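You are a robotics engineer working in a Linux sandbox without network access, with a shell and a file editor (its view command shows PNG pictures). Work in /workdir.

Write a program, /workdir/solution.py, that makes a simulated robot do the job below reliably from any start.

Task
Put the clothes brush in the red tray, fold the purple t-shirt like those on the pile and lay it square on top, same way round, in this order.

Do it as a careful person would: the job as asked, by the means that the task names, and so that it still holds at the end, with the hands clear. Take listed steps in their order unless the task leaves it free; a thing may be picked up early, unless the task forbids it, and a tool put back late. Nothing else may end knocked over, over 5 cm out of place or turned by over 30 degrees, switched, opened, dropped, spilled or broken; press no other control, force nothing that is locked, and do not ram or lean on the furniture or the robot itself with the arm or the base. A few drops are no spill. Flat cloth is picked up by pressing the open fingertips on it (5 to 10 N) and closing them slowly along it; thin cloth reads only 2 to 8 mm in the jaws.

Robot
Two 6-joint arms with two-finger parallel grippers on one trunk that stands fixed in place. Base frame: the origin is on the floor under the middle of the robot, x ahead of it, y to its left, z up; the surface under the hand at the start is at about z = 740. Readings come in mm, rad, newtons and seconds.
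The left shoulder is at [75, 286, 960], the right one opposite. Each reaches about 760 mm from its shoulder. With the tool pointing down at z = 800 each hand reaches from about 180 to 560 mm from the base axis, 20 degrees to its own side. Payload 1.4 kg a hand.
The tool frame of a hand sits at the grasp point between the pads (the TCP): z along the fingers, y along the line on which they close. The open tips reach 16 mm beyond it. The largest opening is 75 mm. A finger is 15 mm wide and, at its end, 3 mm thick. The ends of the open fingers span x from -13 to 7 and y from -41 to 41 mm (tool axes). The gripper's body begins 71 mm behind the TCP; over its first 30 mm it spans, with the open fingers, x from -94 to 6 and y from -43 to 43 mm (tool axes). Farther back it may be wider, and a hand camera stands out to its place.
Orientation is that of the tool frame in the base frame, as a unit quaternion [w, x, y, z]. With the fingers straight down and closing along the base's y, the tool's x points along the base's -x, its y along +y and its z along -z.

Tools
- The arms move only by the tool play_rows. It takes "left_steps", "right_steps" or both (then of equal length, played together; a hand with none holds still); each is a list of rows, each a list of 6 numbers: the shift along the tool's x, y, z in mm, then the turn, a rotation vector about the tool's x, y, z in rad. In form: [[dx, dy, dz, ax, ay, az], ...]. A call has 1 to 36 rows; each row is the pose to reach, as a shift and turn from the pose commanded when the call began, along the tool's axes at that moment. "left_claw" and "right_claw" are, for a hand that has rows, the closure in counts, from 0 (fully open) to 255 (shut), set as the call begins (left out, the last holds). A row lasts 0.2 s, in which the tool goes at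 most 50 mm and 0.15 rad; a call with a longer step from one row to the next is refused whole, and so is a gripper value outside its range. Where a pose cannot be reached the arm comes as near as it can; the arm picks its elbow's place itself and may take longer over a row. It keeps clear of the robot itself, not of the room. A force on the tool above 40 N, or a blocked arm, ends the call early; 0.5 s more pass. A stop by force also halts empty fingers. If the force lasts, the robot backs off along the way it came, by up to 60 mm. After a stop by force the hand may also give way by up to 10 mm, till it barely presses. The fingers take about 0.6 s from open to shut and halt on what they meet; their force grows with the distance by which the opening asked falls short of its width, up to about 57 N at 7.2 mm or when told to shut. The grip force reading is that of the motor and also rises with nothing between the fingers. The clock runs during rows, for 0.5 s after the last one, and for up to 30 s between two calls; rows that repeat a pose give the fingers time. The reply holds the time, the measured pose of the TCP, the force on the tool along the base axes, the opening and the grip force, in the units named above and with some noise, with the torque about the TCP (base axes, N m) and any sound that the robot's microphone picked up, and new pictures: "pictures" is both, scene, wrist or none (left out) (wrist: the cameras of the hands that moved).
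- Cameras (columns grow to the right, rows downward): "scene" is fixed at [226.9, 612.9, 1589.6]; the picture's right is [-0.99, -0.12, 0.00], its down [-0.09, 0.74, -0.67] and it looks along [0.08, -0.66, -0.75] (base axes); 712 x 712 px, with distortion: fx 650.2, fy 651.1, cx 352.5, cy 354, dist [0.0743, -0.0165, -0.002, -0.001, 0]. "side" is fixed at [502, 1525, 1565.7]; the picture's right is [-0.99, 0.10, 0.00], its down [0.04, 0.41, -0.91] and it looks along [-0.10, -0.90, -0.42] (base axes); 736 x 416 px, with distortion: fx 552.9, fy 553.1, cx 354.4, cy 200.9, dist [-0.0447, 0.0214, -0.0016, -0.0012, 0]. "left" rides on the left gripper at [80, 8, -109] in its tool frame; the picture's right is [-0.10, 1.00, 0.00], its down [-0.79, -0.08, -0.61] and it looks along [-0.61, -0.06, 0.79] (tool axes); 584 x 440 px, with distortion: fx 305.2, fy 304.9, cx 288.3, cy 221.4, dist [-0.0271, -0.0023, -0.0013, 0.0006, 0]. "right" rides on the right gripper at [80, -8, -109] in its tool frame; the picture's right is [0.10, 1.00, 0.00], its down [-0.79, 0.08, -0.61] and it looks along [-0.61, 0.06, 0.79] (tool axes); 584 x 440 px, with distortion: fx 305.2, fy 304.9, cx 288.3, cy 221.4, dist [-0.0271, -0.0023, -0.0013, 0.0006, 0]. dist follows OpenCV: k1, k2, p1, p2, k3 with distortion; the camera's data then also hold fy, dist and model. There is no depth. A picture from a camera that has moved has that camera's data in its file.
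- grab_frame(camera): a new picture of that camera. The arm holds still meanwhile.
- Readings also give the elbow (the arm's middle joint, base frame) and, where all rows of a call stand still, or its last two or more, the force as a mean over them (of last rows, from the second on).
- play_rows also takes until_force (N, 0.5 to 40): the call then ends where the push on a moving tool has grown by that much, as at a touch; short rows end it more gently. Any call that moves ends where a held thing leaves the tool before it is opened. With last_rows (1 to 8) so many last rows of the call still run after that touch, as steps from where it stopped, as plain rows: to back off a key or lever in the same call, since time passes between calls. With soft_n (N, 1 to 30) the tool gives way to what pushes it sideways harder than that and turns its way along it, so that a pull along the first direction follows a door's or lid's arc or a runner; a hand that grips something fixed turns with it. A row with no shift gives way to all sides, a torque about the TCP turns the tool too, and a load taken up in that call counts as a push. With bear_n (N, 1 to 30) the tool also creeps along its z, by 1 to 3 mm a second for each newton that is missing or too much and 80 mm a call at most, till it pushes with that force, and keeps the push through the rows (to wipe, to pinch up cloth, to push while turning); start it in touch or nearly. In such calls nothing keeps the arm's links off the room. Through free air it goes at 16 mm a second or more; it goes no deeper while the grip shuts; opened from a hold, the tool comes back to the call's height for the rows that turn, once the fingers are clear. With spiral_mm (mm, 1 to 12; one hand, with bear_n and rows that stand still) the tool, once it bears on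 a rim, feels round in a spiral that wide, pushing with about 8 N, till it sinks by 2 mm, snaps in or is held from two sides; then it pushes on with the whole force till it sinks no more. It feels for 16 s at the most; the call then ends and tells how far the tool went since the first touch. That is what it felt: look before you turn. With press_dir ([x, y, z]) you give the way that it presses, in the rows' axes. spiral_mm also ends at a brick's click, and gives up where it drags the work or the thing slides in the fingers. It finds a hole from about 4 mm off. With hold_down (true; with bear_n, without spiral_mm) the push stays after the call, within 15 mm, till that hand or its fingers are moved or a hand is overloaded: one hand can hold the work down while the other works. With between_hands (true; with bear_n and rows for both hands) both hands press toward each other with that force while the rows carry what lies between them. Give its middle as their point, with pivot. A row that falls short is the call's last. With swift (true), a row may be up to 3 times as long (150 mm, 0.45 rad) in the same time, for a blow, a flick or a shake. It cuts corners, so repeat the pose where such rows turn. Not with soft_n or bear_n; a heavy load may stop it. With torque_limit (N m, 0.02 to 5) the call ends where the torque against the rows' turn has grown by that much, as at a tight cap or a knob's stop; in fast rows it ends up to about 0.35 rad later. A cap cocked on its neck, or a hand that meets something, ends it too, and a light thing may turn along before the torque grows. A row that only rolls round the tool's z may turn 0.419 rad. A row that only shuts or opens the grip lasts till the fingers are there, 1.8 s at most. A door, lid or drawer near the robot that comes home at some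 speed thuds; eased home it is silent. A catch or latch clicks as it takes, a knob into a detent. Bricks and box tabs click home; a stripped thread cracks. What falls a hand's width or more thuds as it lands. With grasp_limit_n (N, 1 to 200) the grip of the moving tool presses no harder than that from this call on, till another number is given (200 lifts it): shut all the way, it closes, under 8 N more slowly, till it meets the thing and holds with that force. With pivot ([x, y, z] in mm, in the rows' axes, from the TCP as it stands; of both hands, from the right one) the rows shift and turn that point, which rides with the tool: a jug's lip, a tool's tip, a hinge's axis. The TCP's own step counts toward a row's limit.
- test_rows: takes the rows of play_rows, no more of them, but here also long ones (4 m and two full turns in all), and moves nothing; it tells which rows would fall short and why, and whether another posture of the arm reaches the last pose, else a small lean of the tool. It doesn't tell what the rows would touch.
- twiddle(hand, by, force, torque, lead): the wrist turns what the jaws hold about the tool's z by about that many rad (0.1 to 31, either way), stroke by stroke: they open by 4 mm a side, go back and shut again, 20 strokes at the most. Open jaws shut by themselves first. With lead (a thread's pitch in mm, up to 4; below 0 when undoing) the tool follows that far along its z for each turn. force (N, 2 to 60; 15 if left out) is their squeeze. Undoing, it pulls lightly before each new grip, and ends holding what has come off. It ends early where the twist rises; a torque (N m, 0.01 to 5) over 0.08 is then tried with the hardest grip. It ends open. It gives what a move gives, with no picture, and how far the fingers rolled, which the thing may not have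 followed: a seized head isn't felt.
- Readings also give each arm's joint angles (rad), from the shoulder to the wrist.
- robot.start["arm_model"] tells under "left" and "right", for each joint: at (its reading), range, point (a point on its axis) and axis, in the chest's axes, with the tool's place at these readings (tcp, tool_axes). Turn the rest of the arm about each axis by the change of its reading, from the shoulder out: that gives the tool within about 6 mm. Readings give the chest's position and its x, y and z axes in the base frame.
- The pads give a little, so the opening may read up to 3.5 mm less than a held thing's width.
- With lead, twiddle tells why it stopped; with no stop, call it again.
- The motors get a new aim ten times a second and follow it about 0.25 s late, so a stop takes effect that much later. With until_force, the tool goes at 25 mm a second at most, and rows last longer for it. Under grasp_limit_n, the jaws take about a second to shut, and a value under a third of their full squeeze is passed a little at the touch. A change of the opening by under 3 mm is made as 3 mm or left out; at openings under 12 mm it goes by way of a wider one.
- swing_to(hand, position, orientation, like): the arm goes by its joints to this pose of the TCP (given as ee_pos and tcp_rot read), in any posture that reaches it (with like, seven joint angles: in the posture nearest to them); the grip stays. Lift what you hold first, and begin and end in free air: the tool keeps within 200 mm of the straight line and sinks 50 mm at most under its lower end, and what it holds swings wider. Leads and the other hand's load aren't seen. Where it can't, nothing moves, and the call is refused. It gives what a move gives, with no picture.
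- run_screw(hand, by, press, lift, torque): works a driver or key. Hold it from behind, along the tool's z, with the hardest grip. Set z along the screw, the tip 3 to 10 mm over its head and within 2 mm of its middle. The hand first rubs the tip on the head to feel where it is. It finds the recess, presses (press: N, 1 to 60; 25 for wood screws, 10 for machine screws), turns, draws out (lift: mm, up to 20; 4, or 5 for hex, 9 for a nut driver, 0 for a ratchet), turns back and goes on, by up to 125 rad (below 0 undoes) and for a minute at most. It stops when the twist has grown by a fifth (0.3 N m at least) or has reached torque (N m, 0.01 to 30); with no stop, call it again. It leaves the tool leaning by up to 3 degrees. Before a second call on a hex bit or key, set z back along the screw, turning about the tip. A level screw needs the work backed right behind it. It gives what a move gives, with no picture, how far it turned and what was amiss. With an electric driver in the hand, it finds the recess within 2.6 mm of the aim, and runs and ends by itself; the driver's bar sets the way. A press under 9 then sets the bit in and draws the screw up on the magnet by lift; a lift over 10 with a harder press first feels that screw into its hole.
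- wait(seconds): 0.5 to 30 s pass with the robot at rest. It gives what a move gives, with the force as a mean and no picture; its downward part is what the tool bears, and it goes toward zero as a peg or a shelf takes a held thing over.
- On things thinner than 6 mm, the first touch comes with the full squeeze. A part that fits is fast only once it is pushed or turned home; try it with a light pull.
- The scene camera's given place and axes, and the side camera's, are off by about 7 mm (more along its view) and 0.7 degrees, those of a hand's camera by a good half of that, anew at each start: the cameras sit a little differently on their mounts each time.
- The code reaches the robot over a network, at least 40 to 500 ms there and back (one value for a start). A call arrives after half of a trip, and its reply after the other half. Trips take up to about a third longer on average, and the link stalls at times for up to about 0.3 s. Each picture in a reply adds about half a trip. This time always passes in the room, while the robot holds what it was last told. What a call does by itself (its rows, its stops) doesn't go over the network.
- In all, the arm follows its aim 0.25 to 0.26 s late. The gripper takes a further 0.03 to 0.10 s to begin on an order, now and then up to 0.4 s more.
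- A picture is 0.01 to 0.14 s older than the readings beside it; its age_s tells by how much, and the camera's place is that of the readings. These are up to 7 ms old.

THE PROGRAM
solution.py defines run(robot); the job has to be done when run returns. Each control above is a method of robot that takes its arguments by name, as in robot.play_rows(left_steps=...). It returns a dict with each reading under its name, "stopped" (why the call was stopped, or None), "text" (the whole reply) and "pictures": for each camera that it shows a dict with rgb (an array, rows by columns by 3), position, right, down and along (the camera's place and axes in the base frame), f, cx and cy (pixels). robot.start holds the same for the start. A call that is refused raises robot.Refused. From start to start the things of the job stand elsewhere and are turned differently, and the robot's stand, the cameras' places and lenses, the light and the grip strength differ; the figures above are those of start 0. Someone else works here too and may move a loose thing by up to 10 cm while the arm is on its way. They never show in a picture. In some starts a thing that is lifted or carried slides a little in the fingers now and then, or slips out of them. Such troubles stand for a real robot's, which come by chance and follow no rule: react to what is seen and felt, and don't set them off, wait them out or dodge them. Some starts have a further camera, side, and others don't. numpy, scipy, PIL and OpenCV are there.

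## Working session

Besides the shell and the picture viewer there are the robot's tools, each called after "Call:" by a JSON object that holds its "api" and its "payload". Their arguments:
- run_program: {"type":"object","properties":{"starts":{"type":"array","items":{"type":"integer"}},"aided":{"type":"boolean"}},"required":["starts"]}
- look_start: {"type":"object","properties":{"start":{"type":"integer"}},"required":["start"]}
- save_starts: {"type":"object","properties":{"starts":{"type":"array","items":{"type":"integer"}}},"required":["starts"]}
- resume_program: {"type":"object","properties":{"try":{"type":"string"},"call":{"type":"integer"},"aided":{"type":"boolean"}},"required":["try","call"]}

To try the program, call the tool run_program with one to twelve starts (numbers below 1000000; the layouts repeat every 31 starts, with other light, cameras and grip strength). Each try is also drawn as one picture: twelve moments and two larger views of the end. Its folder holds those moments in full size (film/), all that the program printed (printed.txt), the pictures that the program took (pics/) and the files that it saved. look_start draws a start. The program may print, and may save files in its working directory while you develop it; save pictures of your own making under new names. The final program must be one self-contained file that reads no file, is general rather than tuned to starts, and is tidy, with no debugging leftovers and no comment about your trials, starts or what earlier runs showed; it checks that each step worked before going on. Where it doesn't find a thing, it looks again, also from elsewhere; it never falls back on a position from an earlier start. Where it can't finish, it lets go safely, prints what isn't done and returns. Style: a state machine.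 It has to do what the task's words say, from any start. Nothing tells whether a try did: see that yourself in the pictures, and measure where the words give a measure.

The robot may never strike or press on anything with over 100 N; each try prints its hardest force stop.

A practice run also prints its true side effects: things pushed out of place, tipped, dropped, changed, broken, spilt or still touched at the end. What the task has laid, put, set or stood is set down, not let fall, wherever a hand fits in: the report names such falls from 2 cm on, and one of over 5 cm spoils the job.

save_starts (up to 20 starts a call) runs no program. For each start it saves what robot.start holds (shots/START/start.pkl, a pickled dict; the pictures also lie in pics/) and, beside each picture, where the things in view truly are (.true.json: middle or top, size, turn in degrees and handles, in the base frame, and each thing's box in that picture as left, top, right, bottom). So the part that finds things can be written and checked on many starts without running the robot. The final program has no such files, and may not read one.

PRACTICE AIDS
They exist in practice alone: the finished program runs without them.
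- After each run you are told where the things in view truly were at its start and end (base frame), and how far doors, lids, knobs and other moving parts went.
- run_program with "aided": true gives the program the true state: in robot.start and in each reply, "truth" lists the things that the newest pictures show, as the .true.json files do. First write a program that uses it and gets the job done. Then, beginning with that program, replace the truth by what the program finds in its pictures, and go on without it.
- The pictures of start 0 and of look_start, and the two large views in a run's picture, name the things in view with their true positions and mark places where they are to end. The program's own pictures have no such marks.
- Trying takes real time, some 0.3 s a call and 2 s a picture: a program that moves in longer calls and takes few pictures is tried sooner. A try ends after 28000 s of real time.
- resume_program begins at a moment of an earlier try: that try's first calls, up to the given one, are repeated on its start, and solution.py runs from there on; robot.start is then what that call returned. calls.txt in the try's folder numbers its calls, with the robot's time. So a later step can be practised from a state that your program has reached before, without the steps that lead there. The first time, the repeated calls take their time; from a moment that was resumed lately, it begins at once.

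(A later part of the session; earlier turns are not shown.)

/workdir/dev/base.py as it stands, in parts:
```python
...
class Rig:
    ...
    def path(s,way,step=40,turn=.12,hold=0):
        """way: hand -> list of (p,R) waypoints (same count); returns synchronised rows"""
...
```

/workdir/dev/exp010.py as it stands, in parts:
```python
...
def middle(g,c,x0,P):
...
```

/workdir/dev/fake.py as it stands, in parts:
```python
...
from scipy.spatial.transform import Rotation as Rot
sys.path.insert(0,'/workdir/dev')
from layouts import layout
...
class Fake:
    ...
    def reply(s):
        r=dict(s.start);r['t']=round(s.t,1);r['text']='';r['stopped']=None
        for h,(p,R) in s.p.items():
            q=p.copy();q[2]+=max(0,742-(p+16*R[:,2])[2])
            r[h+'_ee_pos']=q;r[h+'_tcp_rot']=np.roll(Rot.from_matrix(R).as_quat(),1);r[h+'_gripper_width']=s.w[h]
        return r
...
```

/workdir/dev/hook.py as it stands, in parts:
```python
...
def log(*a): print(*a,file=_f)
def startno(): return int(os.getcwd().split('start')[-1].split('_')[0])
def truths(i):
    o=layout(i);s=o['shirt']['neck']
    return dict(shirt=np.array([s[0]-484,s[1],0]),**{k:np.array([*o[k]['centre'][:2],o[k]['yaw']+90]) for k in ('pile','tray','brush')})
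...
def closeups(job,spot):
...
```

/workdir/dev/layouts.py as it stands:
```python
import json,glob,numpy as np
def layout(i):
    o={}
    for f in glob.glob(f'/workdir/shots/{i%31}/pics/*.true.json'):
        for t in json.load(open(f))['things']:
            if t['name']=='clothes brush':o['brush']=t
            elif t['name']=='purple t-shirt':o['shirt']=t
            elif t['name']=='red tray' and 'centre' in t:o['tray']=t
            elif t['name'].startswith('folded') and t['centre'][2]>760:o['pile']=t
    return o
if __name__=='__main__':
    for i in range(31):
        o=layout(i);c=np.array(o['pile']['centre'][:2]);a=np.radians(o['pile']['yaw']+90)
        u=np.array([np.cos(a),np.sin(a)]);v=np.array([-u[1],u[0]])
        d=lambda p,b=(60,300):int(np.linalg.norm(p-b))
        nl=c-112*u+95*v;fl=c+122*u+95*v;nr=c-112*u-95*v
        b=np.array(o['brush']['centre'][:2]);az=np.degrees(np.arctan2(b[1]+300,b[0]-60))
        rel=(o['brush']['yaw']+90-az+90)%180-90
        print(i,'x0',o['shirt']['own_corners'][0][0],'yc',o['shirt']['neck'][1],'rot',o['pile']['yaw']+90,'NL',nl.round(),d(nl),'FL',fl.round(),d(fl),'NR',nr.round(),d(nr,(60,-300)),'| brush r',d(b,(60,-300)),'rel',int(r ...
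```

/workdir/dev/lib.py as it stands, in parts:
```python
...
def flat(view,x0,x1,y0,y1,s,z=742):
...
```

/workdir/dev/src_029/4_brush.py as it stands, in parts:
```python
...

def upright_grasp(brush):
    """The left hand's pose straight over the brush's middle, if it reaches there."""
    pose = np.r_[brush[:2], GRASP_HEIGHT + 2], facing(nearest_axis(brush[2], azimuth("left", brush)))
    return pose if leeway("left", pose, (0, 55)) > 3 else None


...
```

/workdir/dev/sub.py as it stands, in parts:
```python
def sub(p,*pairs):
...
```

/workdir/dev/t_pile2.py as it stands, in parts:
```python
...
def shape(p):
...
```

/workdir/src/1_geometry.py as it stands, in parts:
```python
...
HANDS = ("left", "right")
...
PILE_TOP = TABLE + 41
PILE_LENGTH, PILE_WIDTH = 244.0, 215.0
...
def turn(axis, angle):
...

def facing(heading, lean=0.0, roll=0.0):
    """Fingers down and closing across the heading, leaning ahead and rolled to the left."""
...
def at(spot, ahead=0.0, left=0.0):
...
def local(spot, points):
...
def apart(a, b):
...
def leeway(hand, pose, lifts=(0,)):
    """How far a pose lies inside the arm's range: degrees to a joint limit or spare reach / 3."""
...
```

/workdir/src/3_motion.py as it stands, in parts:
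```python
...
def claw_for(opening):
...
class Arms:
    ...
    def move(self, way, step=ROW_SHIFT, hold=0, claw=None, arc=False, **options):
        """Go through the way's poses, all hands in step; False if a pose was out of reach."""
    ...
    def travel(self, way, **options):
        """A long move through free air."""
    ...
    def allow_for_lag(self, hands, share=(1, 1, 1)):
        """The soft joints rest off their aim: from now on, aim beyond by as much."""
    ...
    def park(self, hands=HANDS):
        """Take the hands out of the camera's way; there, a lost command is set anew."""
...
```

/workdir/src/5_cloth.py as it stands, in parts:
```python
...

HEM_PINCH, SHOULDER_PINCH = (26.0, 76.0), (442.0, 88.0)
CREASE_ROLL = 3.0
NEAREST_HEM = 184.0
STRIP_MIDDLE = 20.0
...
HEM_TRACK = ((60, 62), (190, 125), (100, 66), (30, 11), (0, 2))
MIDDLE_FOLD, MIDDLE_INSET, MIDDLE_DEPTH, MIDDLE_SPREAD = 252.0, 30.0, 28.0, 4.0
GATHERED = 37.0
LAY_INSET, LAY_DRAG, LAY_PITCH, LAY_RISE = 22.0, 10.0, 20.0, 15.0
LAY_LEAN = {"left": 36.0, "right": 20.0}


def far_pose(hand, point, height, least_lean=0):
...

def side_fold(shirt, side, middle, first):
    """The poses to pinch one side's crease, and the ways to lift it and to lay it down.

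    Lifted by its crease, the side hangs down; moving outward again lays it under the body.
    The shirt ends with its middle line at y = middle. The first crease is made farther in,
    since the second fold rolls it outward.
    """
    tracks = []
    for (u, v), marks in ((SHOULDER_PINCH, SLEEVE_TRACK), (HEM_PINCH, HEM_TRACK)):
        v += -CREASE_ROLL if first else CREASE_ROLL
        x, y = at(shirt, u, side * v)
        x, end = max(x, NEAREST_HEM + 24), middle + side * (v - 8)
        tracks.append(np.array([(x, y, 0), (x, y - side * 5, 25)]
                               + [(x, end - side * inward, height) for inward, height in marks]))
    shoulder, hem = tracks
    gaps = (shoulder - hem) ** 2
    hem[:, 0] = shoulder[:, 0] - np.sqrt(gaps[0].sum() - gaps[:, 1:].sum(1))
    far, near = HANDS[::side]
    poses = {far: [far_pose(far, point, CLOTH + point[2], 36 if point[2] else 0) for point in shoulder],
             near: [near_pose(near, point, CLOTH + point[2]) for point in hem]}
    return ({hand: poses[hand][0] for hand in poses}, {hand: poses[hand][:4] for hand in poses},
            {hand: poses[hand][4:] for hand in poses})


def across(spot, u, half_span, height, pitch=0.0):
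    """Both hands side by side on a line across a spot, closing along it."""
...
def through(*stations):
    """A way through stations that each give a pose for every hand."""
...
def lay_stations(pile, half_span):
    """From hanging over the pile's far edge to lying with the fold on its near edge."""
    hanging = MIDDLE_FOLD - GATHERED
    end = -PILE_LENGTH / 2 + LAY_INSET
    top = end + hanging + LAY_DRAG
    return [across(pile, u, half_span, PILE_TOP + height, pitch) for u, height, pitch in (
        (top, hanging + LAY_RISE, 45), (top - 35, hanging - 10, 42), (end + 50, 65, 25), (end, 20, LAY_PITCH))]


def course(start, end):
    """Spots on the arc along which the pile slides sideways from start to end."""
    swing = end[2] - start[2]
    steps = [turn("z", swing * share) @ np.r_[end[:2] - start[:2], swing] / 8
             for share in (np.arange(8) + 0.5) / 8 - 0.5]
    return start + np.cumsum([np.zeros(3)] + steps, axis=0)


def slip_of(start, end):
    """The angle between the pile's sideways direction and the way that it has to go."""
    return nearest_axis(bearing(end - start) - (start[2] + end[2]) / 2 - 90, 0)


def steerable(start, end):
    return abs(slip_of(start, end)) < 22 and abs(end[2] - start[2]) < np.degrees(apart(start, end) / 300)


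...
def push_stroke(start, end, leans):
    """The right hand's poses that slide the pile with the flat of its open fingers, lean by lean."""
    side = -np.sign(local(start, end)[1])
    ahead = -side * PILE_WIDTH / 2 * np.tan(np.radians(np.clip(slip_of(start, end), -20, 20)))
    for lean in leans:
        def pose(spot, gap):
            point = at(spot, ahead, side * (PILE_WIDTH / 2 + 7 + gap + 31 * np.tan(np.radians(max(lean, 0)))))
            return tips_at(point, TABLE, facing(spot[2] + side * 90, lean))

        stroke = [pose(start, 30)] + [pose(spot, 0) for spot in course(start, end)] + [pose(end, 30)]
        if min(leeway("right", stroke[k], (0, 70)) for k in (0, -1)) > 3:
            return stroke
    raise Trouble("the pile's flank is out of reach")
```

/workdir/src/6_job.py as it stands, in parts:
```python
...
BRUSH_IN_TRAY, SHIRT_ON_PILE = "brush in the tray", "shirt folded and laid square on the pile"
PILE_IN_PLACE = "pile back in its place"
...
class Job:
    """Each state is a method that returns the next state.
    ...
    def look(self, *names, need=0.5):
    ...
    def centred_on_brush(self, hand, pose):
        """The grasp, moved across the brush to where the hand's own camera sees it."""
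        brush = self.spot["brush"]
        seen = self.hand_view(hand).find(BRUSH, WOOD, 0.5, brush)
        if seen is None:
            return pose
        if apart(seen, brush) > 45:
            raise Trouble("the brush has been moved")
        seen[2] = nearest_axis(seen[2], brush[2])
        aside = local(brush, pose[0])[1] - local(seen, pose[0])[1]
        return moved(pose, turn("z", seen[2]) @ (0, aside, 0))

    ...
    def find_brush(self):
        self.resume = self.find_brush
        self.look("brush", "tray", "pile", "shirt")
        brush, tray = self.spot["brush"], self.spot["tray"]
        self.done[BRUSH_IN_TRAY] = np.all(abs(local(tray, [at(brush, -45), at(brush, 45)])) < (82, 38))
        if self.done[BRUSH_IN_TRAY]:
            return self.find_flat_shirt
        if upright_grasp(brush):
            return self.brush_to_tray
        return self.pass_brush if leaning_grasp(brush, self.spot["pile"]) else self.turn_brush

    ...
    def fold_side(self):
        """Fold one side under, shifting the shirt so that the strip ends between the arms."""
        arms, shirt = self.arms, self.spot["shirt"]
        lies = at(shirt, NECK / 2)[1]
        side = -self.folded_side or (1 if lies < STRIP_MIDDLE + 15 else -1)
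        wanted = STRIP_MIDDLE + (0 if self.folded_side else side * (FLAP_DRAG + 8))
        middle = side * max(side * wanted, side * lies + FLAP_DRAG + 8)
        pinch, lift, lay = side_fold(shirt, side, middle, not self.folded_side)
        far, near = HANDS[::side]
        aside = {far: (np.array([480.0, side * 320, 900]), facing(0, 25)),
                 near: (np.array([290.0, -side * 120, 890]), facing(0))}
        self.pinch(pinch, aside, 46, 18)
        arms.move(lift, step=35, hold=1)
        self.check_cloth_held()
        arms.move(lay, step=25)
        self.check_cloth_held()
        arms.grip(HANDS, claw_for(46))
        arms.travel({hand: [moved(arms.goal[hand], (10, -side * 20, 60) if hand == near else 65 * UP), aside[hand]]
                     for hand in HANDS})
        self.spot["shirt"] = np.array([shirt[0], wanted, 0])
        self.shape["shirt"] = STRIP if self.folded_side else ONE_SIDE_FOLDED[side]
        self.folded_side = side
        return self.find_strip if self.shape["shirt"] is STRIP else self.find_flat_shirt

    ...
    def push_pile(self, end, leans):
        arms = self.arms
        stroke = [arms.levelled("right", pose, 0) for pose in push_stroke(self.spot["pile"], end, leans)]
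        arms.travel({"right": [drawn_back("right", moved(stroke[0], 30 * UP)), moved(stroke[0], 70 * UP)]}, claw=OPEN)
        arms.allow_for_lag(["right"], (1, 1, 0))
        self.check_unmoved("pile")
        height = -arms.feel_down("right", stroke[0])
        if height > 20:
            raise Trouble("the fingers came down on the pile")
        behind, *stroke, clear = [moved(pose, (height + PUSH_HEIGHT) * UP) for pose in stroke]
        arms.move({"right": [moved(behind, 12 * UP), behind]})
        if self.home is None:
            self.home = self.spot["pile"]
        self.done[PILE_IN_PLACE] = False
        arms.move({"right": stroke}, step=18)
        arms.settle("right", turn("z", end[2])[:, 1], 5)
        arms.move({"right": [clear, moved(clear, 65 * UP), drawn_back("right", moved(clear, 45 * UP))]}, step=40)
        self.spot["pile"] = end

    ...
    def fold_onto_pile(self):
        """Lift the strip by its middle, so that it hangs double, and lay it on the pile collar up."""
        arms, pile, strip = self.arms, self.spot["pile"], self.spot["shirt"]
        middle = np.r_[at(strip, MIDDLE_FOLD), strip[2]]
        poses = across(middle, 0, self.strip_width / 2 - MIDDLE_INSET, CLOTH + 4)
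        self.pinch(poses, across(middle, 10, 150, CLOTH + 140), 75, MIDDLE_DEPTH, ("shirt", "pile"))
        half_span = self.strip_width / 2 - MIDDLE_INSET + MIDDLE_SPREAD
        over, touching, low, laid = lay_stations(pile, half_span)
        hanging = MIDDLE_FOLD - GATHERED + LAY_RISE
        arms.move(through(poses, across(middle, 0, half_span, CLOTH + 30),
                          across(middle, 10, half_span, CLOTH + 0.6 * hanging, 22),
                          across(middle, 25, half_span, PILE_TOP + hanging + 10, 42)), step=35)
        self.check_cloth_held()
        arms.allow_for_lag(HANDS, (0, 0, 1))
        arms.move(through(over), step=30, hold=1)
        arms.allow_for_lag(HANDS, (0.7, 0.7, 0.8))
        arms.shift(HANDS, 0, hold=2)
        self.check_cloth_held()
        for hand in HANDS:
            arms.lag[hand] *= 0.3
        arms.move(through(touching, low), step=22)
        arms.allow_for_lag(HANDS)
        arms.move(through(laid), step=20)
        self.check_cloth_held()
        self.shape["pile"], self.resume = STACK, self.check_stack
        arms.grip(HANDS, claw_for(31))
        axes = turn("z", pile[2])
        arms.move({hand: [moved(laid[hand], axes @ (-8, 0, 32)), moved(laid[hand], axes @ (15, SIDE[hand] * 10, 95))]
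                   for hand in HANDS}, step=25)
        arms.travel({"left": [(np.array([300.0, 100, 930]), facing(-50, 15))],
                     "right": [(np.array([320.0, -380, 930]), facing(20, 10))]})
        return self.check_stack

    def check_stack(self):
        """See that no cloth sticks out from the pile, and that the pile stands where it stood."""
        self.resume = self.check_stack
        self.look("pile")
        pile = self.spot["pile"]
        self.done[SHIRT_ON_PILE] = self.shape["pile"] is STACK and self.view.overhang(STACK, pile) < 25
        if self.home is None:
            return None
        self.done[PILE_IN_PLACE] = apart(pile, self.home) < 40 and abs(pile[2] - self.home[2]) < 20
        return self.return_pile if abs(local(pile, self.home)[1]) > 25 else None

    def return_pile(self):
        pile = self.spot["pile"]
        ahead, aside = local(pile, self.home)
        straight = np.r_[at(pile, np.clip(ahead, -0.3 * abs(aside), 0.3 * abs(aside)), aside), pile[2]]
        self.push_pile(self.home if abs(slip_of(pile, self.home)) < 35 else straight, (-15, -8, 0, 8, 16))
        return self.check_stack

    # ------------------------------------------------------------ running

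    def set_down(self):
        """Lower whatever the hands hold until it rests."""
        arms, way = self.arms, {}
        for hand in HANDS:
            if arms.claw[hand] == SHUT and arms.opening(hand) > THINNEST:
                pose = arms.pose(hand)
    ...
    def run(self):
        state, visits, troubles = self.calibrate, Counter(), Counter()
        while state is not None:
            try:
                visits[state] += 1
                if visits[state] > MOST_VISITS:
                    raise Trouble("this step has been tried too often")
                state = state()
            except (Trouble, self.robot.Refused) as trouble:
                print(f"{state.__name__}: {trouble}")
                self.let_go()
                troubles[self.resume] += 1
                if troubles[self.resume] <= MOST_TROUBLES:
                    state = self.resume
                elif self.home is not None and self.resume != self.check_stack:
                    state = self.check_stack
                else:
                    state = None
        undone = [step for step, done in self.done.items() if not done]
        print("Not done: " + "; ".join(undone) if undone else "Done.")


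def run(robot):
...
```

```bash
cd /workdir; for f in $(grep -l "held thing left\|brush is not in the hand" runs/0*/log.txt); do echo == $f; grep -E "STATE|TROUBLE|truth clothes|held thing" $f | cut -c1-140 | uniq | head -16; cat $(dirname $f)/printed.txt | tail -3 | cut -c1-200; done 2>&1 | head -90; sed -n 1,40p dev/exp022.py
```

```text
== runs/017_start31/log.txt
STATE find_brush
STATE pass_brush
TROUBLE the brush is not in the hand
STATE find_brush
STATE draw_brush
STATE find_brush
STATE draw_brush
STATE find_brush
STATE draw_brush
STATE find_brush
STATE draw_brush
STATE find_brush
STATE draw_brush
the brush is not in the hand
t 162.6 states 12
== runs/020_start1/log.txt
STATE calibrate 0.0 cpu 0.4
   truth clothes brush [625.0, -345.0, 757.0] 213.0 0
STATE find_brush 28.3 cpu 1.1
   truth clothes brush [625.0, -345.0, 757.0] 213.0 0
STATE pass_brush 33.7 cpu 1.2
TROUBLE pass_brush a finger came down on the brush
STATE let_go 39.6 cpu 1.3
STATE find_brush 46.2 cpu 1.3
   truth clothes brush [627.0, -343.0, 757.0] 212.0 0
STATE pass_brush 46.2 cpu 1.6
TROUBLE pass_brush a finger came down on the brush
STATE let_go 52.3 cpu 1.7
STATE find_brush 58.8 cpu 1.8
   truth clothes brush [621.0, -326.0, 757.0] 213.0 0
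STATE pass_brush 58.8 cpu 2.0
TROUBLE pass_brush a finger came down on the brush
pass_brush: the move was stopped: stopped in row 11 (right hand): the held thing left the tool; the commanded pose is now the measured one
Not done: shirt folded, shirt on the pile
t 276.2
== runs/021_start2022/log.txt
STATE calibrate 0.0 cpu 0.4
   truth clothes brush [715.0, -314.0, 757.0] 116.0 0
STATE find_brush 30.9 cpu 1.1
   truth clothes brush [715.0, -314.0, 757.0] 116.0 0
STATE pass_brush 36.7 cpu 1.5
[17] grip<take_brush<pass_brush<g rows=1 t=47.3 real=2 stop=stopped in row 1 (right hand): the held thing left the tool; the commanded pose 
    > stopped in row 1 (right hand): the held thing left the tool; the commanded pose is now the measured one
TROUBLE pass_brush the move was stopped: stopped in row 1 (right hand): the held thing left the tool; the commanded pose is now the measured
STATE let_go 47.3 cpu 1.7
STATE find_brush 57.9 cpu 1.8
   truth clothes brush [730.0, -300.0, 757.0] 146.0 0
STATE pass_brush 57.9 cpu 2.1
STATE find_brush 78.4 cpu 2.3
   truth clothes brush [428.0, 65.0, 760.0] 207.0 0
STATE brush_to_tray 84.7 cpu 2.5
STATE find_brush 102.5 cpu 2.8
fold_onto_pile: the edges of the folded shirt are not to be seen
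Not done: shirt folded and laid square on the pile
t 198.4
== runs/022_start2030/log.txt
STATE calibrate 0.0 cpu 0.5
   truth clothes brush [650.0, -396.0, 757.0] 165.0 0
STATE find_brush 31.3 cpu 1.5
   truth clothes brush [650.0, -396.0, 757.0] 165.0 0
STATE pass_brush 36.8 cpu 1.8
[18] move<shift<pass_brush<g rows=5 t=47.9 real=5 stop=stopped in row 5 (right hand): the held thing left the tool; the commanded pose is no
    > stopped in row 5 (right hand): the held thing left the tool; the commanded pose is now the measured one
TROUBLE pass_brush the move was stopped: stopped in row 5 (right hand): the held thing left the tool; the commanded pose is now the measured
STATE let_go 47.9 cpu 2.0
[19] grip<open_hands<let_go<g rows=1 t=49.0 real=3 stop=stopped in row 1 (right hand): the held thing left the tool; the commanded pose is n
    > stopped in row 1 (right hand): the held thing left the tool; the commanded pose is now the measured one
STATE find_brush 56.8 cpu 2.0
   truth clothes brush [639.0, -384.0, 757.0] 188.0 0
STATE pass_brush 56.8 cpu 2.3
STATE find_brush 77.0 cpu 2.5
   truth clothes brush [372.0, 20.0, 760.0] 210.0 0
while letting go: the move was stopped: stopped in row 1 (right hand): the held thing left the tool; the commanded pose is now the measured one
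Done.
t 239.0
def run(robot):
    n=startno();V=STARTS.index(n) if n in STARTS else 0
    v=VARIANTS[V%len(VARIANTS)]
    globals().update(v);log('variant',v,truths(n));j=Job(robot)
    fo=j.fold_onto_pile;cc=j.check_cloth_held;busy=[]
    def fold_onto_pile():
        busy.append(1);r=fo();busy.clear();j.arms.park();closeups(j,j.spot['pile']);return r
    def check():
        if busy:j.glance();_truth(j)
        cc()
    j.fold_onto_pile=fold_onto_pile;j.check_cloth_held=check
    j.run();print('t',j.arms.reply['t'])
VARIANTS=[{}]
STARTS=[]
```

```bash
cd /workdir; python3 -c "
import cv2
a=cv2.imread('runs/030_start2090/film.png');print(a.shape);h=a.shape[0];b=a[int(h*.55):];cv2.imwrite('view/a.png',cv2.resize(b,None,fx=1100/b.shape[1],fy=1100/b.shape[1],interpolation=cv2.INTER_AREA))"; cat dev/t_ret.py; python3 dev/t_ret.py 029
```

```text
(1000, 1280, 3)
from lib import *
from layouts import layout
for d in dirs(*sys.argv[1:]):
    L=open(d+'/log.txt').read();n=int(d[-4:]);o=layout(n)['pile'];home=np.r_[o['centre'][:2],o['yaw']+90]
    fs=[np.array(x.split(),float) for x in re.findall(r"find \['stack'\] \[(.*?)\]",L)];ps=[np.array(x.split(),float) for x in re.findall(r"find \['pile'\] \[(.*?)\]",L)]
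    sl=[(ast.literal_eval(a),float(b)) for a,b in re.findall(r'truth folded purple t-shirt (\[.*\]) ([-\d.]+)',L)]
    top=[s for s in sl if s[0][2]>760][-1];bot=[s for s in sl if s[0][2]<760]
    w=re.search(r"calib.*'right': array\(\[(.*?)\]\)} {.*'right': array\(\[(.*?)\]",L)
    print(n,'home',home,'staged',ps[-1],'stack fit',fs[0]-ps[-1],'slip %3d'%slip_of(ps[-1],home),'n',len(fs)-1,'end',local(home,top[0]),round(top[1]-home[2]),'bot',local(np.r_[bot[0][0][:2],home[2]],bot[-1][0]),'fit err',fs[-1]-np.r_[top[0][:2],top[1]],'stops',L.count('stop=stopped'),w[1].split(',')[2],'|',w[2].replace(' ',''))
2074 home [ 310. -350.   -1.] staged [ 332.5 -211.5    2.2] stack fit [-5.3  1.6 -1.6] slip  -9 n 1 end [13.8 12.2] -4 bot [12.   2.2] fit err [-0.8 -1.  -3.5] stops 0  -1.  | -2.7,-1.6,0.7
2075 home [ 324. -419.    8.] staged [ 321.  -227.1   10.3] stack fit [-4.2  0.7 -1.6] slip  -8 n 1 end [15.8  4.8] 2 bot [16.1 -0.2] fit err [ 0.1 -4.4 -3.8] stops 0   1.1 | -1.3,0.6,-2.8
2076 home [ 411. -516.   16.] staged [ 378.  -224.7    5.9] stack fit [-3.8 -3.6 -4. ] slip  -4 n 1 end [6.5 4.4] -6 bot [ 7.8 -5.4] fit err [  1.6 -19.   -3.2] stops 0   1.4 | -1.1,0.4,1.9
2077 home [ 428. -477.   -6.] staged [ 428.2 -209.2   -8.7] stack fit [-4.6  6.5 -2.8] slip   7 n 1 end [-31.9   6.7] -3 bot [-20.   -1.1] fit err [-1.9 -1.2 -3.4] stops 0  -0.7 | -1.9,-1.4,-0.8
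2078 home [ 356. -301.  -17.] staged [ 367.1 -203.1    3.2] stack fit [-9.1 -5.3  8.6] slip   0 n 1 end [-11.8  96.8] 20 bot [-11.9  93.6] fit err [-15.4 -84.5 -11.5] stops 0  -4.3 | 2.6,-1.,-3.7
2079 home [ 348. -462.    0.] staged [ 351.6 -208.1    5.6] stack fit [-4.8  2.2 -5.1] slip  -3 n 1 end [ 3. 13.] 0 bot [2. 6.] fit err [ 1.1  2.2 -6.3] stops 0  -1.7 | -0.1,-1.1,-1.1
2080 home [ 342. -473.   -2.] staged [ 360.5 -209.1    0.5] stack fit [-10.6  22.2  -1.5] slip  -3 n 1 end [19.4 16.7] -3 bot [18.8  5.7] fit err [ -7.3 -11.4   3.2] stops 0  -0.5 | 0.6,-2.1,0.2
2081 home [ 336. -460.    0.] staged [ 356.5 -211.9    2. ] stack fit [ -5.4 -13.1   1.2] slip  -5 n 1 end [ 24. 254.] 2 bot [ 23. 248.] fit err [  -7.7 -260.1   -4. ] stops 0  -0.2 | -1.2,-0.8,1.4
2082 home [ 395. -299.   10.] staged [ 386.4 -210.3    5.8] stack fit [ -8.5  15.8 -10.3] slip  -2 n 1 end [ 1.9 10.8] -5 bot [0.5 3. ] fit err [-0.3 -2.   3. ] stops 0  -1.7 | 0.3,-0.5,3.
2083 home [ 350. -420.   -9.] staged [ 365.8 -208.8    2.1] stack fit [-6.4  1.5 -1.5] slip   0 n 1 end [-15.2 211.2] 10 bot [-16.5 213. ] fit err [ -19.2 -200.   -10.1] stops 0  -0.5 | 1.3,0.5,-0.5
2084 home [ 359. -349.    2.] staged [ 362.9 -206.4    6.4] stack fit [-3.4 -2.9 -3. ] slip  -5 n 1 end [ 3.4 11.9] -2 bot [1.1 3. ] fit err [-8.  -0.5 -0.3] stops 0   1.2 | -0.3,1.2,0.2
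2085 home [ 452. -374.   14.] staged [ 412.7 -210.6   10.6] stack fit [-1.7 17.4 -2.9] slip   1 n 1 end [ -2.3 168.6] -2 bot [ -1.1 156.9] fit err [  41.1 -149.3   -3.5] stops 0   0.6 | -1.6,-0.7,-2.4
```

View /workdir/view/a.png

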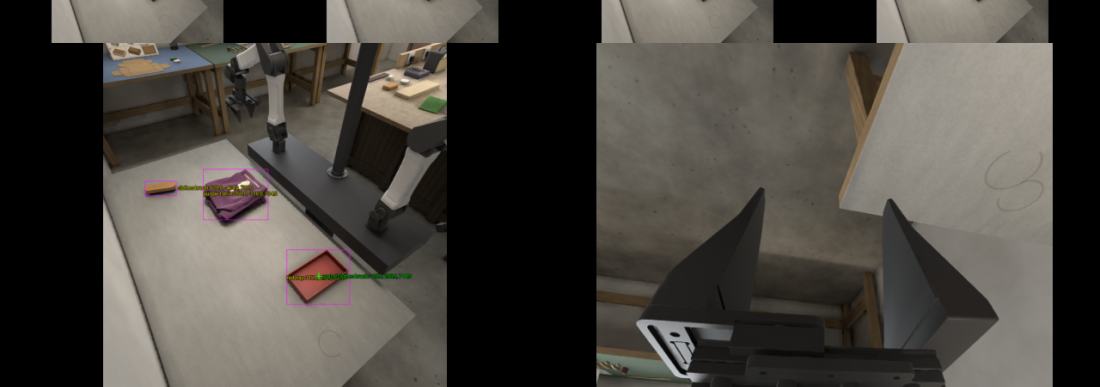

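```bash
cd /workdir; python3 - <<'E'
import sys;sys.path.insert(0,'/workdir/dev')
from sub import sub
sub('src/5_cloth.py',
("HEM_PINCH, SHOULDER_PINCH = (26.0, 76.0), (442.0, 88.0)\nCREASE_ROLL = 3.0\n","HEM_PINCH, SHOULDER_PINCH = (26.0, 88.0), (442.0, 88.0)\n"),
("= 252.0, 30.0, 28.0, 4.0\nGATHERED = 37.0\n","= 246.0, 30.0, 28.0, 10.0\nHANGING = 215.0\n"),
("def side_fold(shirt, side, middle, first):","def side_fold(shirt, side, middle):"),
("""    The shirt ends with its middle line at y = middle. The first crease is made farther in,
    since the second fold rolls it outward.
""","""    The shirt ends with its middle line at y = middle.
"""),
("        v += -CREASE_ROLL if first else CREASE_ROLL\n",""),
("""    hanging = MIDDLE_FOLD - GATHERED
    end = -PILE_LENGTH / 2 + LAY_INSET
    top = end + hanging + LAY_DRAG
""","""    end = -PILE_LENGTH / 2 + LAY_INSET
    top = end + HANGING + LAY_DRAG
"""),
("(top, hanging + LAY_RISE, 45), (top - 35, hanging - 10, 42)","(top, HANGING + LAY_RISE, 45), (top - 35, HANGING - 10, 42)"),
('''def course(start, end):
    """Spots on the arc along which the pile slides sideways from start to end."""
    swing = end[2] - start[2]
    steps = [turn("z", swing * share) @ np.r_[end[:2] - start[:2], swing] / 8
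             for share in (np.arange(8) + 0.5) / 8 - 0.5]
    return start + np.cumsum([np.zeros(3)] + steps, axis=0)


''',''),
('''def steerable(start, end):''','''def course(start, end):
    """Spots from start to end for a pile that is steered like a cart: it slides only sideways."""
    swing = end[2] - start[2]
    room = max(0, np.degrees(apart(start, end) / TURNING_RADIUS) - abs(swing)) / 6
    bend = np.clip(slip_of(start, end), -room, room)
    shares = np.linspace(0, 1, 11)
    turns = swing * shares + 6 * bend * shares * (1 - shares)
    steps = [turn("z", angle - swing / 2 - bend)[:2, :2] @ (end - start)[:2] / 10
             for angle in (turns[:-1] + turns[1:]) / 2]
    return start + np.c_[np.cumsum([np.zeros(2)] + steps, axis=0), turns]


def steerable(start, end):'''),
("np.degrees(apart(start, end) / 300)","np.degrees(apart(start, end) / TURNING_RADIUS)"),
('''LAY_LEAN = {"left": 36.0, "right": 20.0}
''','''LAY_LEAN = {"left": 36.0, "right": 20.0}
TURNING_RADIUS = 280.0
'''),
('''    ahead = -side * PILE_WIDTH / 2 * np.tan(np.radians(np.clip(slip_of(start, end), -20, 20)))
''',''),
("point = at(spot, ahead, side","point = at(spot, 0, side"),
("if min(leeway(\"right\", stroke[k], (0, 70)) for k in (0, -1)) > 3:","if min(leeway(\"right\", pose, (0, 70)) for pose in stroke[::3]) > 3:"))
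sub('src/6_job.py',
("side_fold(shirt, side, middle, not self.folded_side)","side_fold(shirt, side, middle)"),
("hanging = MIDDLE_FOLD - GATHERED + LAY_RISE","hanging = HANGING + LAY_RISE"),
('''                   for hand in HANDS}, step=25)
        arms.travel({"left": [(np.array([300.0, 100, 930]), facing(-50, 15))],
''','''                   for hand in HANDS}, step=25)
        return self.square_shirt

    def square_shirt(self):
        """Nudge the shirt's flanks flush with the pile's, and pat its creases flat."""
        arms, pile = self.arms, self.spot["pile"]
        above, beside, flush = (across(pile, 55, half_span, PILE_TOP + height)
                                for half_span, height in ((150, 75), (150, 5), (94, 5)))
        arms.move(through(above, beside), step=30, claw=claw_for(50))
        arms.allow_for_lag(HANDS)
        arms.move(through(flush), step=10, hold=1)
        arms.move(through(beside, above), step=25)
        for u in (32, -68):
            above, resting = (across(pile, u, 74, PILE_TOP + height) for height in (62, 4))
            arms.move(through(above), step=30)
            arms.move(through(resting, resting, above), step=15)
        arms.move(through(across(pile, -60, 95, PILE_TOP + 100)))
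        arms.travel({"left": [(np.array([300.0, 100, 930]), facing(-50, 15))],
'''),
('''        if self.home is None:
            return None
        self.done[PILE_IN_PLACE]''','''        if self.home is None:
            return self.check_tray
        self.done[PILE_IN_PLACE]'''),
("> 25 else None\n","> 25 else self.check_tray\n"),
('''(-15, -8, 0, 8, 16))
        return self.check_stack
''','''(-15, -8, 0, 8, 16))
        return self.check_stack

    def check_tray(self):
        """See that the brush still lies in the tray."""
        self.resume = self.check_tray
        self.look("brush", "tray")
        self.done[BRUSH_IN_TRAY] = lies_in(self.spot["tray"], self.spot["brush"])
        return None
'''),
('''        brush, tray = self.spot["brush"], self.spot["tray"]
        self.done[BRUSH_IN_TRAY] = np.all(abs(local(tray, [at(brush, -45), at(brush, 45)])) < (82, 38))
''','''        brush = self.spot["brush"]
        self.done[BRUSH_IN_TRAY] = lies_in(self.spot["tray"], brush)
'''),
("elif self.home is not None and self.resume != self.check_stack:","elif self.home is not None and self.resume not in (self.check_stack, self.check_tray):"))
sub('src/4_brush.py',('''def upright_grasp(brush):''','''def lies_in(tray, brush):
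    return bool(np.all(abs(local(tray, [at(brush, -45), at(brush, 45)])) < (82, 38)))


def upright_grasp(brush):'''))
open('/workdir/dev/exp039.py','w').write('''def run(robot):
    n=startno();V=STARTS.index(n) if n in STARTS else 0
    v=VARIANTS[V%len(VARIANTS)]
    globals().update(v);log('variant',v,truths(n));j=Job(robot)
    sq=j.square_shirt;cc=j.check_cloth_held
    def square_shirt():
        r=sq();j.arms.park();closeups(j,j.spot['pile']);return r
    j.square_shirt=square_shirt
    j.run();print('t',j.arms.reply['t'])
VARIANTS=[{}]
STARTS=[]
''')
E
dev/build.sh; python3 dev/fake.py 2>&1 | grep -v "Done.$" | head -30; dev/build.sh exp039; python3 dev/fake.py 0 11
```

```text
1293 solution.py
1400 solution.py
0 Done.
t 255.5
11 Done.
t 251.3
```

Call:
{"api": "run_program", "payload": {"starts": [2098,2099,2100,2101,2102,2103,2104,2105,2106,2107,2108,2109], "aided": true}}

```text
start 2098: the program ran to its end; ended at 484 s after 222 calls; force stops 0; side effects: none; picture: runs/039_start2098/film.png
truly, at the start (base frame, mm): clothes brush middle [645.0, -378.0, 757.0], turned 109.0 degrees; red tray top [315.0, 345.0, 744.0], turned -90.0 degrees; purple t-shirt middle [444.0, 10.0, 742.0], its own corners (two of the hem, then the upper outer ends) [[184.0, 192.0, 742.0], [184.0, -172.0, 743.0], [571.0, -265.0, 743.0], [571.0, 284.0, 743.0]], the middle of its top edge [668.0, 10.0, 742.0], 100% lying open; folded purple t-shirt middle [323.0, -406.0, 771.0], turned -87.0 degrees; folded purple t-shirt middle [321.0, -401.0, 750.0], turned -90.0 degrees; red tray middle [315.0, 345.0, 754.0], turned -90.0 degrees
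truly, at the end (base frame, mm): clothes brush middle [316.0, 345.0, 761.0], turned 89.0 degrees; red tray top [315.0, 345.0, 744.0], turned -90.0 degrees; purple t-shirt middle [329.0, -396.0, 794.0], its own corners (two of the hem, then the upper outer ends) [[457.0, -351.0, 786.0], [448.0, -431.0, 789.0], [399.0, -358.0, 795.0], [377.0, -442.0, 790.0]], the middle of its top edge [444.0, -389.0, 789.0], 26% lying open; folded purple t-shirt middle [340.0, -392.0, 771.0], turned -86.0 degrees; folded purple t-shirt middle [341.0, -394.0, 750.0], turned -88.0 degrees; red tray middle [315.0, 345.0, 754.0], turned -90.0 degrees
check_stack: this step has been tried too often
check_stack: this step has been tried too often
check_stack: this step has been tried too often
check_stack: this step has been tried too often
check_stack: this step has been tried too often
Not done: pile back in its place
t 484.2

start 2099: the program ran to its end; ended at 282 s after 139 calls; force stops 0; side effects: none; picture: runs/039_start2099/film.png
truly, at the start (base frame, mm): clothes brush middle [694.0, -274.0, 757.0], turned -179.0 degrees; red tray top [365.0, 395.0, 744.0], turned -90.0 degrees; purple t-shirt middle [494.0, 60.0, 742.0], its own corners (two of the hem, then the upper outer ends) [[234.0, 242.0, 742.0], [234.0, -122.0, 743.0], [621.0, -215.0, 743.0], [621.0, 334.0, 743.0]], the middle of its top edge [718.0, 60.0, 742.0], 100% lying open; folded purple t-shirt middle [377.0, -351.0, 771.0], turned -93.0 degrees; folded purple t-shirt middle [375.0, -351.0, 750.0], turned -96.0 degrees; red tray middle [365.0, 395.0, 754.0], turned -90.0 degrees
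truly, at the end (base frame, mm): clothes brush middle [369.0, 392.0, 761.0], turned 90.0 degrees; red tray top [365.0, 395.0, 744.0], turned -90.0 degrees; purple t-shirt middle [372.0, -341.0, 794.0], its own corners (two of the hem, then the upper outer ends) [[510.0, -265.0, 793.0], [486.0, -406.0, 792.0], [441.0, -317.0, 787.0], [436.0, -364.0, 794.0]], the middle of its top edge [484.0, -354.0, 789.0], 27% lying open; red tray middle [365.0, 395.0, 754.0], turned -90.0 degrees; folded purple t-shirt middle [380.0, -341.0, 771.0], turned -93.0 degrees; folded purple t-shirt middle [378.0, -347.0, 750.0], turned -95.0 degrees
Done.
t 280.9

start 2100: the program ran to its end; ended at 229 s after 123 calls; force stops 0; side effects: none; picture: runs/039_start2100/film.png
truly, at the start (base frame, mm): clothes brush middle [625.0, -340.0, 757.0], turned 141.0 degrees; red tray top [315.0, 345.0, 744.0], turned -90.0 degrees; purple t-shirt middle [444.0, 10.0, 742.0], its own corners (two of the hem, then the upper outer ends) [[184.0, 192.0, 742.0], [184.0, -172.0, 743.0], [571.0, -265.0, 743.0], [571.0, 284.0, 743.0]], the middle of its top edge [668.0, 10.0, 742.0], 100% lying open; folded purple t-shirt middle [335.0, -364.0, 771.0], turned -81.0 degrees; folded purple t-shirt middle [335.0, -354.0, 750.0], turned -83.0 degrees; red tray middle [315.0, 345.0, 754.0], turned -90.0 degrees
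truly, at the end (base frame, mm): clothes brush middle [315.0, 351.0, 761.0], turned 91.0 degrees; red tray top [315.0, 345.0, 744.0], turned -90.0 degrees; purple t-shirt middle [334.0, -359.0, 794.0], its own corners (two of the hem, then the upper outer ends) [[449.0, -282.0, 786.0], [470.0, -434.0, 790.0], [378.0, -296.0, 807.0], [404.0, -382.0, 787.0]], the middle of its top edge [448.0, -350.0, 783.0], 27% lying open; red tray middle [315.0, 345.0, 754.0], turned -90.0 degrees; folded purple t-shirt middle [356.0, -352.0, 771.0], turned -86.0 degrees; folded purple t-shirt middle [355.0, -352.0, 750.0], turned -87.0 degrees
Done.
t 228.8

start 2101: the program ran to its end; ended at 270 s after 131 calls; force stops 0; side effects: none; picture: runs/039_start2101/film.png
truly, at the start (base frame, mm): clothes brush middle [668.0, -212.0, 757.0], turned 177.0 degrees; red tray top [365.0, 445.0, 744.0], turned -90.0 degrees; purple t-shirt middle [494.0, 110.0, 742.0], its own corners (two of the hem, then the upper outer ends) [[234.0, 292.0, 742.0], [234.0, -72.0, 743.0], [621.0, -164.0, 743.0], [621.0, 384.0, 743.0]], the middle of its top edge [718.0, 110.0, 742.0], 100% lying open; folded purple t-shirt middle [378.0, -277.0, 771.0], turned -99.0 degrees; folded purple t-shirt middle [376.0, -280.0, 750.0], turned -101.0 degrees; red tray middle [365.0, 445.0, 754.0], turned -90.0 degrees
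truly, at the end (base frame, mm): clothes brush middle [366.0, 443.0, 761.0], turned 90.0 degrees; red tray top [365.0, 445.0, 744.0], turned -90.0 degrees; purple t-shirt middle [357.0, -268.0, 793.0], its own corners (two of the hem, then the upper outer ends) [[499.0, -195.0, 791.0], [470.0, -329.0, 787.0], [417.0, -260.0, 791.0], [410.0, -311.0, 797.0]], the middle of its top edge [466.0, -286.0, 787.0], 27% lying open; red tray middle [365.0, 445.0, 754.0], turned -90.0 degrees; folded purple t-shirt middle [372.0, -266.0, 771.0], turned -98.0 degrees; folded purple t-shirt middle [370.0, -275.0, 750.0], turned -102.0 degrees
Done.
t 268.8

start 2102: the program ran to its end; ended at 257 s after 138 calls; force stops 0; side effects: none; picture: runs/039_start2102/film.png
truly, at the start (base frame, mm): clothes brush middle [741.0, -464.0, 757.0], turned 170.0 degrees; red tray top [315.0, 295.0, 744.0], turned -90.0 degrees; purple t-shirt middle [444.0, -40.0, 742.0], its own corners (two of the hem, then the upper outer ends) [[184.0, 142.0, 742.0], [184.0, -222.0, 743.0], [571.0, -315.0, 743.0], [571.0, 234.0, 743.0]], the middle of its top edge [668.0, -40.0, 742.0], 100% lying open; folded purple t-shirt middle [350.0, -478.0, 771.0], turned -116.0 degrees; folded purple t-shirt middle [349.0, -469.0, 750.0], turned -119.0 degrees; red tray middle [315.0, 295.0, 754.0], turned -90.0 degrees
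truly, at the end (base frame, mm): clothes brush middle [315.0, 291.0, 761.0], turned -88.0 degrees; red tray top [315.0, 295.0, 744.0], turned -90.0 degrees; purple t-shirt middle [341.0, -464.0, 792.0], its own corners (two of the hem, then the upper outer ends) [[492.0, -438.0, 791.0], [424.0, -581.0, 793.0], [410.0, -467.0, 794.0], [389.0, -497.0, 787.0]], the middle of its top edge [439.0, -535.0, 787.0], 29% lying open; folded purple t-shirt middle [356.0, -466.0, 771.0], turned -117.0 degrees; folded purple t-shirt middle [351.0, -464.0, 750.0], turned -118.0 degrees; red tray middle [315.0, 295.0, 754.0], turned -90.0 degrees
Done.
t 256.2

start 2103: the program ran to its end; ended at 238 s after 123 calls; force stops 0; side effects: none; picture: runs/039_start2103/film.png
truly, at the start (base frame, mm): clothes brush middle [693.0, -445.0, 757.0], turned 32.0 degrees; red tray top [315.0, 295.0, 744.0], turned -90.0 degrees; purple t-shirt middle [444.0, -40.0, 742.0], its own corners (two of the hem, then the upper outer ends) [[184.0, 142.0, 742.0], [184.0, -222.0, 743.0], [571.0, -315.0, 743.0], [571.0, 234.0, 743.0]], the middle of its top edge [668.0, -40.0, 742.0], 100% lying open; folded purple t-shirt middle [324.0, -458.0, 771.0], turned -86.0 degrees; folded purple t-shirt middle [324.0, -452.0, 750.0], turned -89.0 degrees; red tray middle [315.0, 295.0, 754.0], turned -90.0 degrees
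truly, at the end (base frame, mm): clothes brush middle [318.0, 293.0, 761.0], turned 90.0 degrees; red tray top [315.0, 295.0, 744.0], turned -90.0 degrees; purple t-shirt middle [314.0, -439.0, 793.0], its own corners (two of the hem, then the upper outer ends) [[436.0, -346.0, 784.0], [435.0, -493.0, 786.0], [384.0, -394.0, 802.0], [362.0, -494.0, 791.0]], the middle of its top edge [430.0, -450.0, 785.0], 27% lying open; folded purple t-shirt middle [331.0, -442.0, 771.0], turned -93.0 degrees; folded purple t-shirt middle [327.0, -449.0, 750.0], turned -94.0 degrees; red tray middle [315.0, 295.0, 754.0], turned -90.0 degrees
Done.
t 236.9

start 2104: the program ran to its end; ended at 451 s after 219 calls; force stops 0; side effects: none; picture: runs/039_start2104/film.png
truly, at the start (base frame, mm): clothes brush middle [686.0, -221.0, 757.0], turned -138.0 degrees; red tray top [315.0, 445.0, 744.0], turned -90.0 degrees; purple t-shirt middle [444.0, 110.0, 742.0], its own corners (two of the hem, then the upper outer ends) [[184.0, 292.0, 742.0], [184.0, -72.0, 743.0], [571.0, -165.0, 743.0], [571.0, 384.0, 743.0]], the middle of its top edge [668.0, 110.0, 742.0], 100% lying open; folded purple t-shirt middle [368.0, -321.0, 771.0], turned -92.0 degrees; folded purple t-shirt middle [365.0, -320.0, 750.0], turned -95.0 degrees; red tray middle [315.0, 445.0, 754.0], turned -90.0 degrees
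truly, at the end (base frame, mm): clothes brush middle [317.0, 443.0, 761.0], turned -90.0 degrees; red tray top [315.0, 445.0, 744.0], turned -90.0 degrees; purple t-shirt middle [362.0, -303.0, 793.0], its own corners (two of the hem, then the upper outer ends) [[489.0, -246.0, 786.0], [477.0, -343.0, 786.0], [420.0, -272.0, 789.0], [417.0, -354.0, 808.0]], the middle of its top edge [479.0, -319.0, 785.0], 27% lying open; red tray middle [315.0, 445.0, 754.0], turned -90.0 degrees; folded purple t-shirt middle [373.0, -306.0, 771.0], turned -93.0 degrees; folded purple t-shirt middle [370.0, -313.0, 750.0], turned -96.0 degrees
check_stack: this step has been tried too often
check_stack: this step has been tried too often
check_stack: this step has been tried too often
check_stack: this step has been tried too often
check_stack: this step has been tried too often
Not done: pile back in its place
t 450.9

start 2105: the program ran to its end; ended at 236 s after 123 calls; force stops 0; side effects: none; picture: runs/039_start2105/film.png
truly, at the start (base frame, mm): clothes brush middle [631.0, -391.0, 757.0], turned 55.0 degrees; red tray top [315.0, 345.0, 744.0], turned -90.0 degrees; purple t-shirt middle [444.0, 10.0, 742.0], its own corners (two of the hem, then the upper outer ends) [[184.0, 192.0, 742.0], [184.0, -172.0, 743.0], [571.0, -265.0, 743.0], [571.0, 284.0, 743.0]], the middle of its top edge [668.0, 10.0, 742.0], 100% lying open; folded purple t-shirt middle [310.0, -350.0, 771.0], turned -91.0 degrees; folded purple t-shirt middle [307.0, -348.0, 750.0], turned -93.0 degrees; red tray middle [315.0, 345.0, 754.0], turned -90.0 degrees
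truly, at the end (base frame, mm): clothes brush middle [313.0, 347.0, 761.0], turned 87.0 degrees; red tray top [315.0, 345.0, 744.0], turned -90.0 degrees; purple t-shirt middle [305.0, -340.0, 793.0], its own corners (two of the hem, then the upper outer ends) [[433.0, -260.0, 786.0], [416.0, -399.0, 786.0], [366.0, -295.0, 802.0], [367.0, -363.0, 786.0]], the middle of its top edge [419.0, -358.0, 787.0], 28% lying open; folded purple t-shirt middle [315.0, -339.0, 771.0], turned -95.0 degrees; folded purple t-shirt middle [309.0, -347.0, 750.0], turned -96.0 degrees; red tray middle [315.0, 345.0, 754.0], turned -90.0 degrees
Done.
t 235.4

start 2106: the program ran to its end; ended at 258 s after 124 calls; force stops 0; side effects: none; picture: runs/039_start2106/film.png
truly, at the start (base frame, mm): clothes brush middle [582.0, -345.0, 757.0], turned -12.0 degrees; red tray top [315.0, 345.0, 744.0], turned -90.0 degrees; purple t-shirt middle [444.0, 10.0, 742.0], its own corners (two of the hem, then the upper outer ends) [[184.0, 192.0, 742.0], [184.0, -172.0, 743.0], [571.0, -265.0, 743.0], [571.0, 284.0, 743.0]], the middle of its top edge [668.0, 10.0, 742.0], 100% lying open; folded purple t-shirt middle [324.0, -419.0, 771.0], turned -82.0 degrees; folded purple t-shirt middle [324.0, -411.0, 750.0], turned -85.0 degrees; red tray middle [315.0, 345.0, 754.0], turned -90.0 degrees
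truly, at the end (base frame, mm): clothes brush middle [315.0, 341.0, 761.0], turned -85.0 degrees; red tray top [315.0, 345.0, 744.0], turned -90.0 degrees; purple t-shirt middle [307.0, -412.0, 792.0], its own corners (two of the hem, then the upper outer ends) [[403.0, -272.0, 766.0], [444.0, -466.0, 789.0], [343.0, -356.0, 792.0], [370.0, -457.0, 797.0]], the middle of its top edge [423.0, -411.0, 783.0], 28% lying open; folded purple t-shirt middle [319.0, -412.0, 771.0], turned -83.0 degrees; folded purple t-shirt middle [320.0, -405.0, 750.0], turned -84.0 degrees; red tray middle [315.0, 345.0, 754.0], turned -90.0 degrees
Done.
t 256.7

start 2107: the program ran to its end; ended at 257 s after 123 calls; force stops 0; side effects: none; picture: runs/039_start2107/film.png
truly, at the start (base frame, mm): clothes brush middle [662.0, -455.0, 757.0], turned -54.0 degrees; red tray top [315.0, 245.0, 744.0], turned -90.0 degrees; purple t-shirt middle [444.0, -90.0, 742.0], its own corners (two of the hem, then the upper outer ends) [[184.0, 92.0, 742.0], [184.0, -272.0, 743.0], [571.0, -365.0, 743.0], [571.0, 184.0, 743.0]], the middle of its top edge [668.0, -90.0, 742.0], 100% lying open; red tray middle [315.0, 245.0, 754.0], turned -90.0 degrees; folded purple t-shirt middle [411.0, -516.0, 771.0], turned -74.0 degrees; folded purple t-shirt middle [410.0, -507.0, 750.0], turned -77.0 degrees
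truly, at the end (base frame, mm): clothes brush middle [319.0, 244.0, 761.0], turned -92.0 degrees; red tray top [315.0, 245.0, 744.0], turned -90.0 degrees; purple t-shirt middle [395.0, -513.0, 793.0], its own corners (two of the hem, then the upper outer ends) [[497.0, -405.0, 787.0], [527.0, -563.0, 786.0], [454.0, -488.0, 795.0], [447.0, -520.0, 786.0]], the middle of its top edge [512.0, -492.0, 785.0], 29% lying open; folded purple t-shirt middle [404.0, -504.0, 771.0], turned -81.0 degrees; folded purple t-shirt middle [406.0, -504.0, 750.0], turned -81.0 degrees; red tray middle [315.0, 245.0, 754.0], turned -90.0 degrees
Done.
t 255.9

start 2108: the program ran to its end; ended at 251 s after 130 calls; force stops 0; side effects: none; picture: runs/039_start2108/film.png
truly, at the start (base frame, mm): clothes brush middle [711.0, -438.0, 757.0], turned -27.0 degrees; red tray top [315.0, 295.0, 744.0], turned -90.0 degrees; purple t-shirt middle [444.0, -40.0, 742.0], its own corners (two of the hem, then the upper outer ends) [[184.0, 142.0, 742.0], [184.0, -222.0, 743.0], [571.0, -315.0, 743.0], [571.0, 234.0, 743.0]], the middle of its top edge [668.0, -40.0, 742.0], 100% lying open; red tray middle [315.0, 295.0, 754.0], turned -90.0 degrees; folded purple t-shirt middle [428.0, -477.0, 771.0], turned -96.0 degrees; folded purple t-shirt middle [425.0, -478.0, 750.0], turned -99.0 degrees
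truly, at the end (base frame, mm): clothes brush middle [312.0, 294.0, 761.0], turned -89.0 degrees; red tray top [315.0, 295.0, 744.0], turned -90.0 degrees; purple t-shirt middle [423.0, -458.0, 792.0], its own corners (two of the hem, then the upper outer ends) [[531.0, -358.0, 743.0], [532.0, -532.0, 784.0], [486.0, -433.0, 798.0], [479.0, -480.0, 787.0]], the middle of its top edge [535.0, -479.0, 783.0], 28% lying open; folded purple t-shirt middle [436.0, -465.0, 771.0], turned -99.0 degrees; red tray middle [315.0, 295.0, 754.0], turned -90.0 degrees; folded purple t-shirt middle [433.0, -470.0, 750.0], turned -99.0 degrees
turn_brush: the brush has been moved
Done.
t 250.4

start 2109: the program ran to its end; ended at 253 s after 123 calls; force stops 0; side effects: none; picture: runs/039_start2109/film.png
truly, at the start (base frame, mm): clothes brush middle [625.0, -345.0, 757.0], turned 123.0 degrees; red tray top [315.0, 445.0, 744.0], turned -90.0 degrees; purple t-shirt middle [444.0, 110.0, 742.0], its own corners (two of the hem, then the upper outer ends) [[184.0, 292.0, 742.0], [184.0, -72.0, 743.0], [571.0, -165.0, 743.0], [571.0, 384.0, 743.0]], the middle of its top edge [668.0, 110.0, 742.0], 100% lying open; folded purple t-shirt middle [356.0, -301.0, 771.0], turned -107.0 degrees; folded purple t-shirt middle [355.0, -299.0, 750.0], turned -109.0 degrees; red tray middle [315.0, 445.0, 754.0], turned -90.0 degrees
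truly, at the end (base frame, mm): clothes brush middle [319.0, 441.0, 761.0], turned 96.0 degrees; red tray top [315.0, 445.0, 744.0], turned -90.0 degrees; purple t-shirt middle [349.0, -281.0, 793.0], its own corners (two of the hem, then the upper outer ends) [[491.0, -240.0, 784.0], [451.0, -370.0, 789.0], [407.0, -250.0, 790.0], [415.0, -320.0, 794.0]], the middle of its top edge [459.0, -311.0, 786.0], 27% lying open; red tray middle [315.0, 445.0, 754.0], turned -90.0 degrees; folded purple t-shirt middle [361.0, -289.0, 771.0], turned -104.0 degrees; folded purple t-shirt middle [357.0, -295.0, 750.0], turned -107.0 degrees
Done.
t 252.2
```

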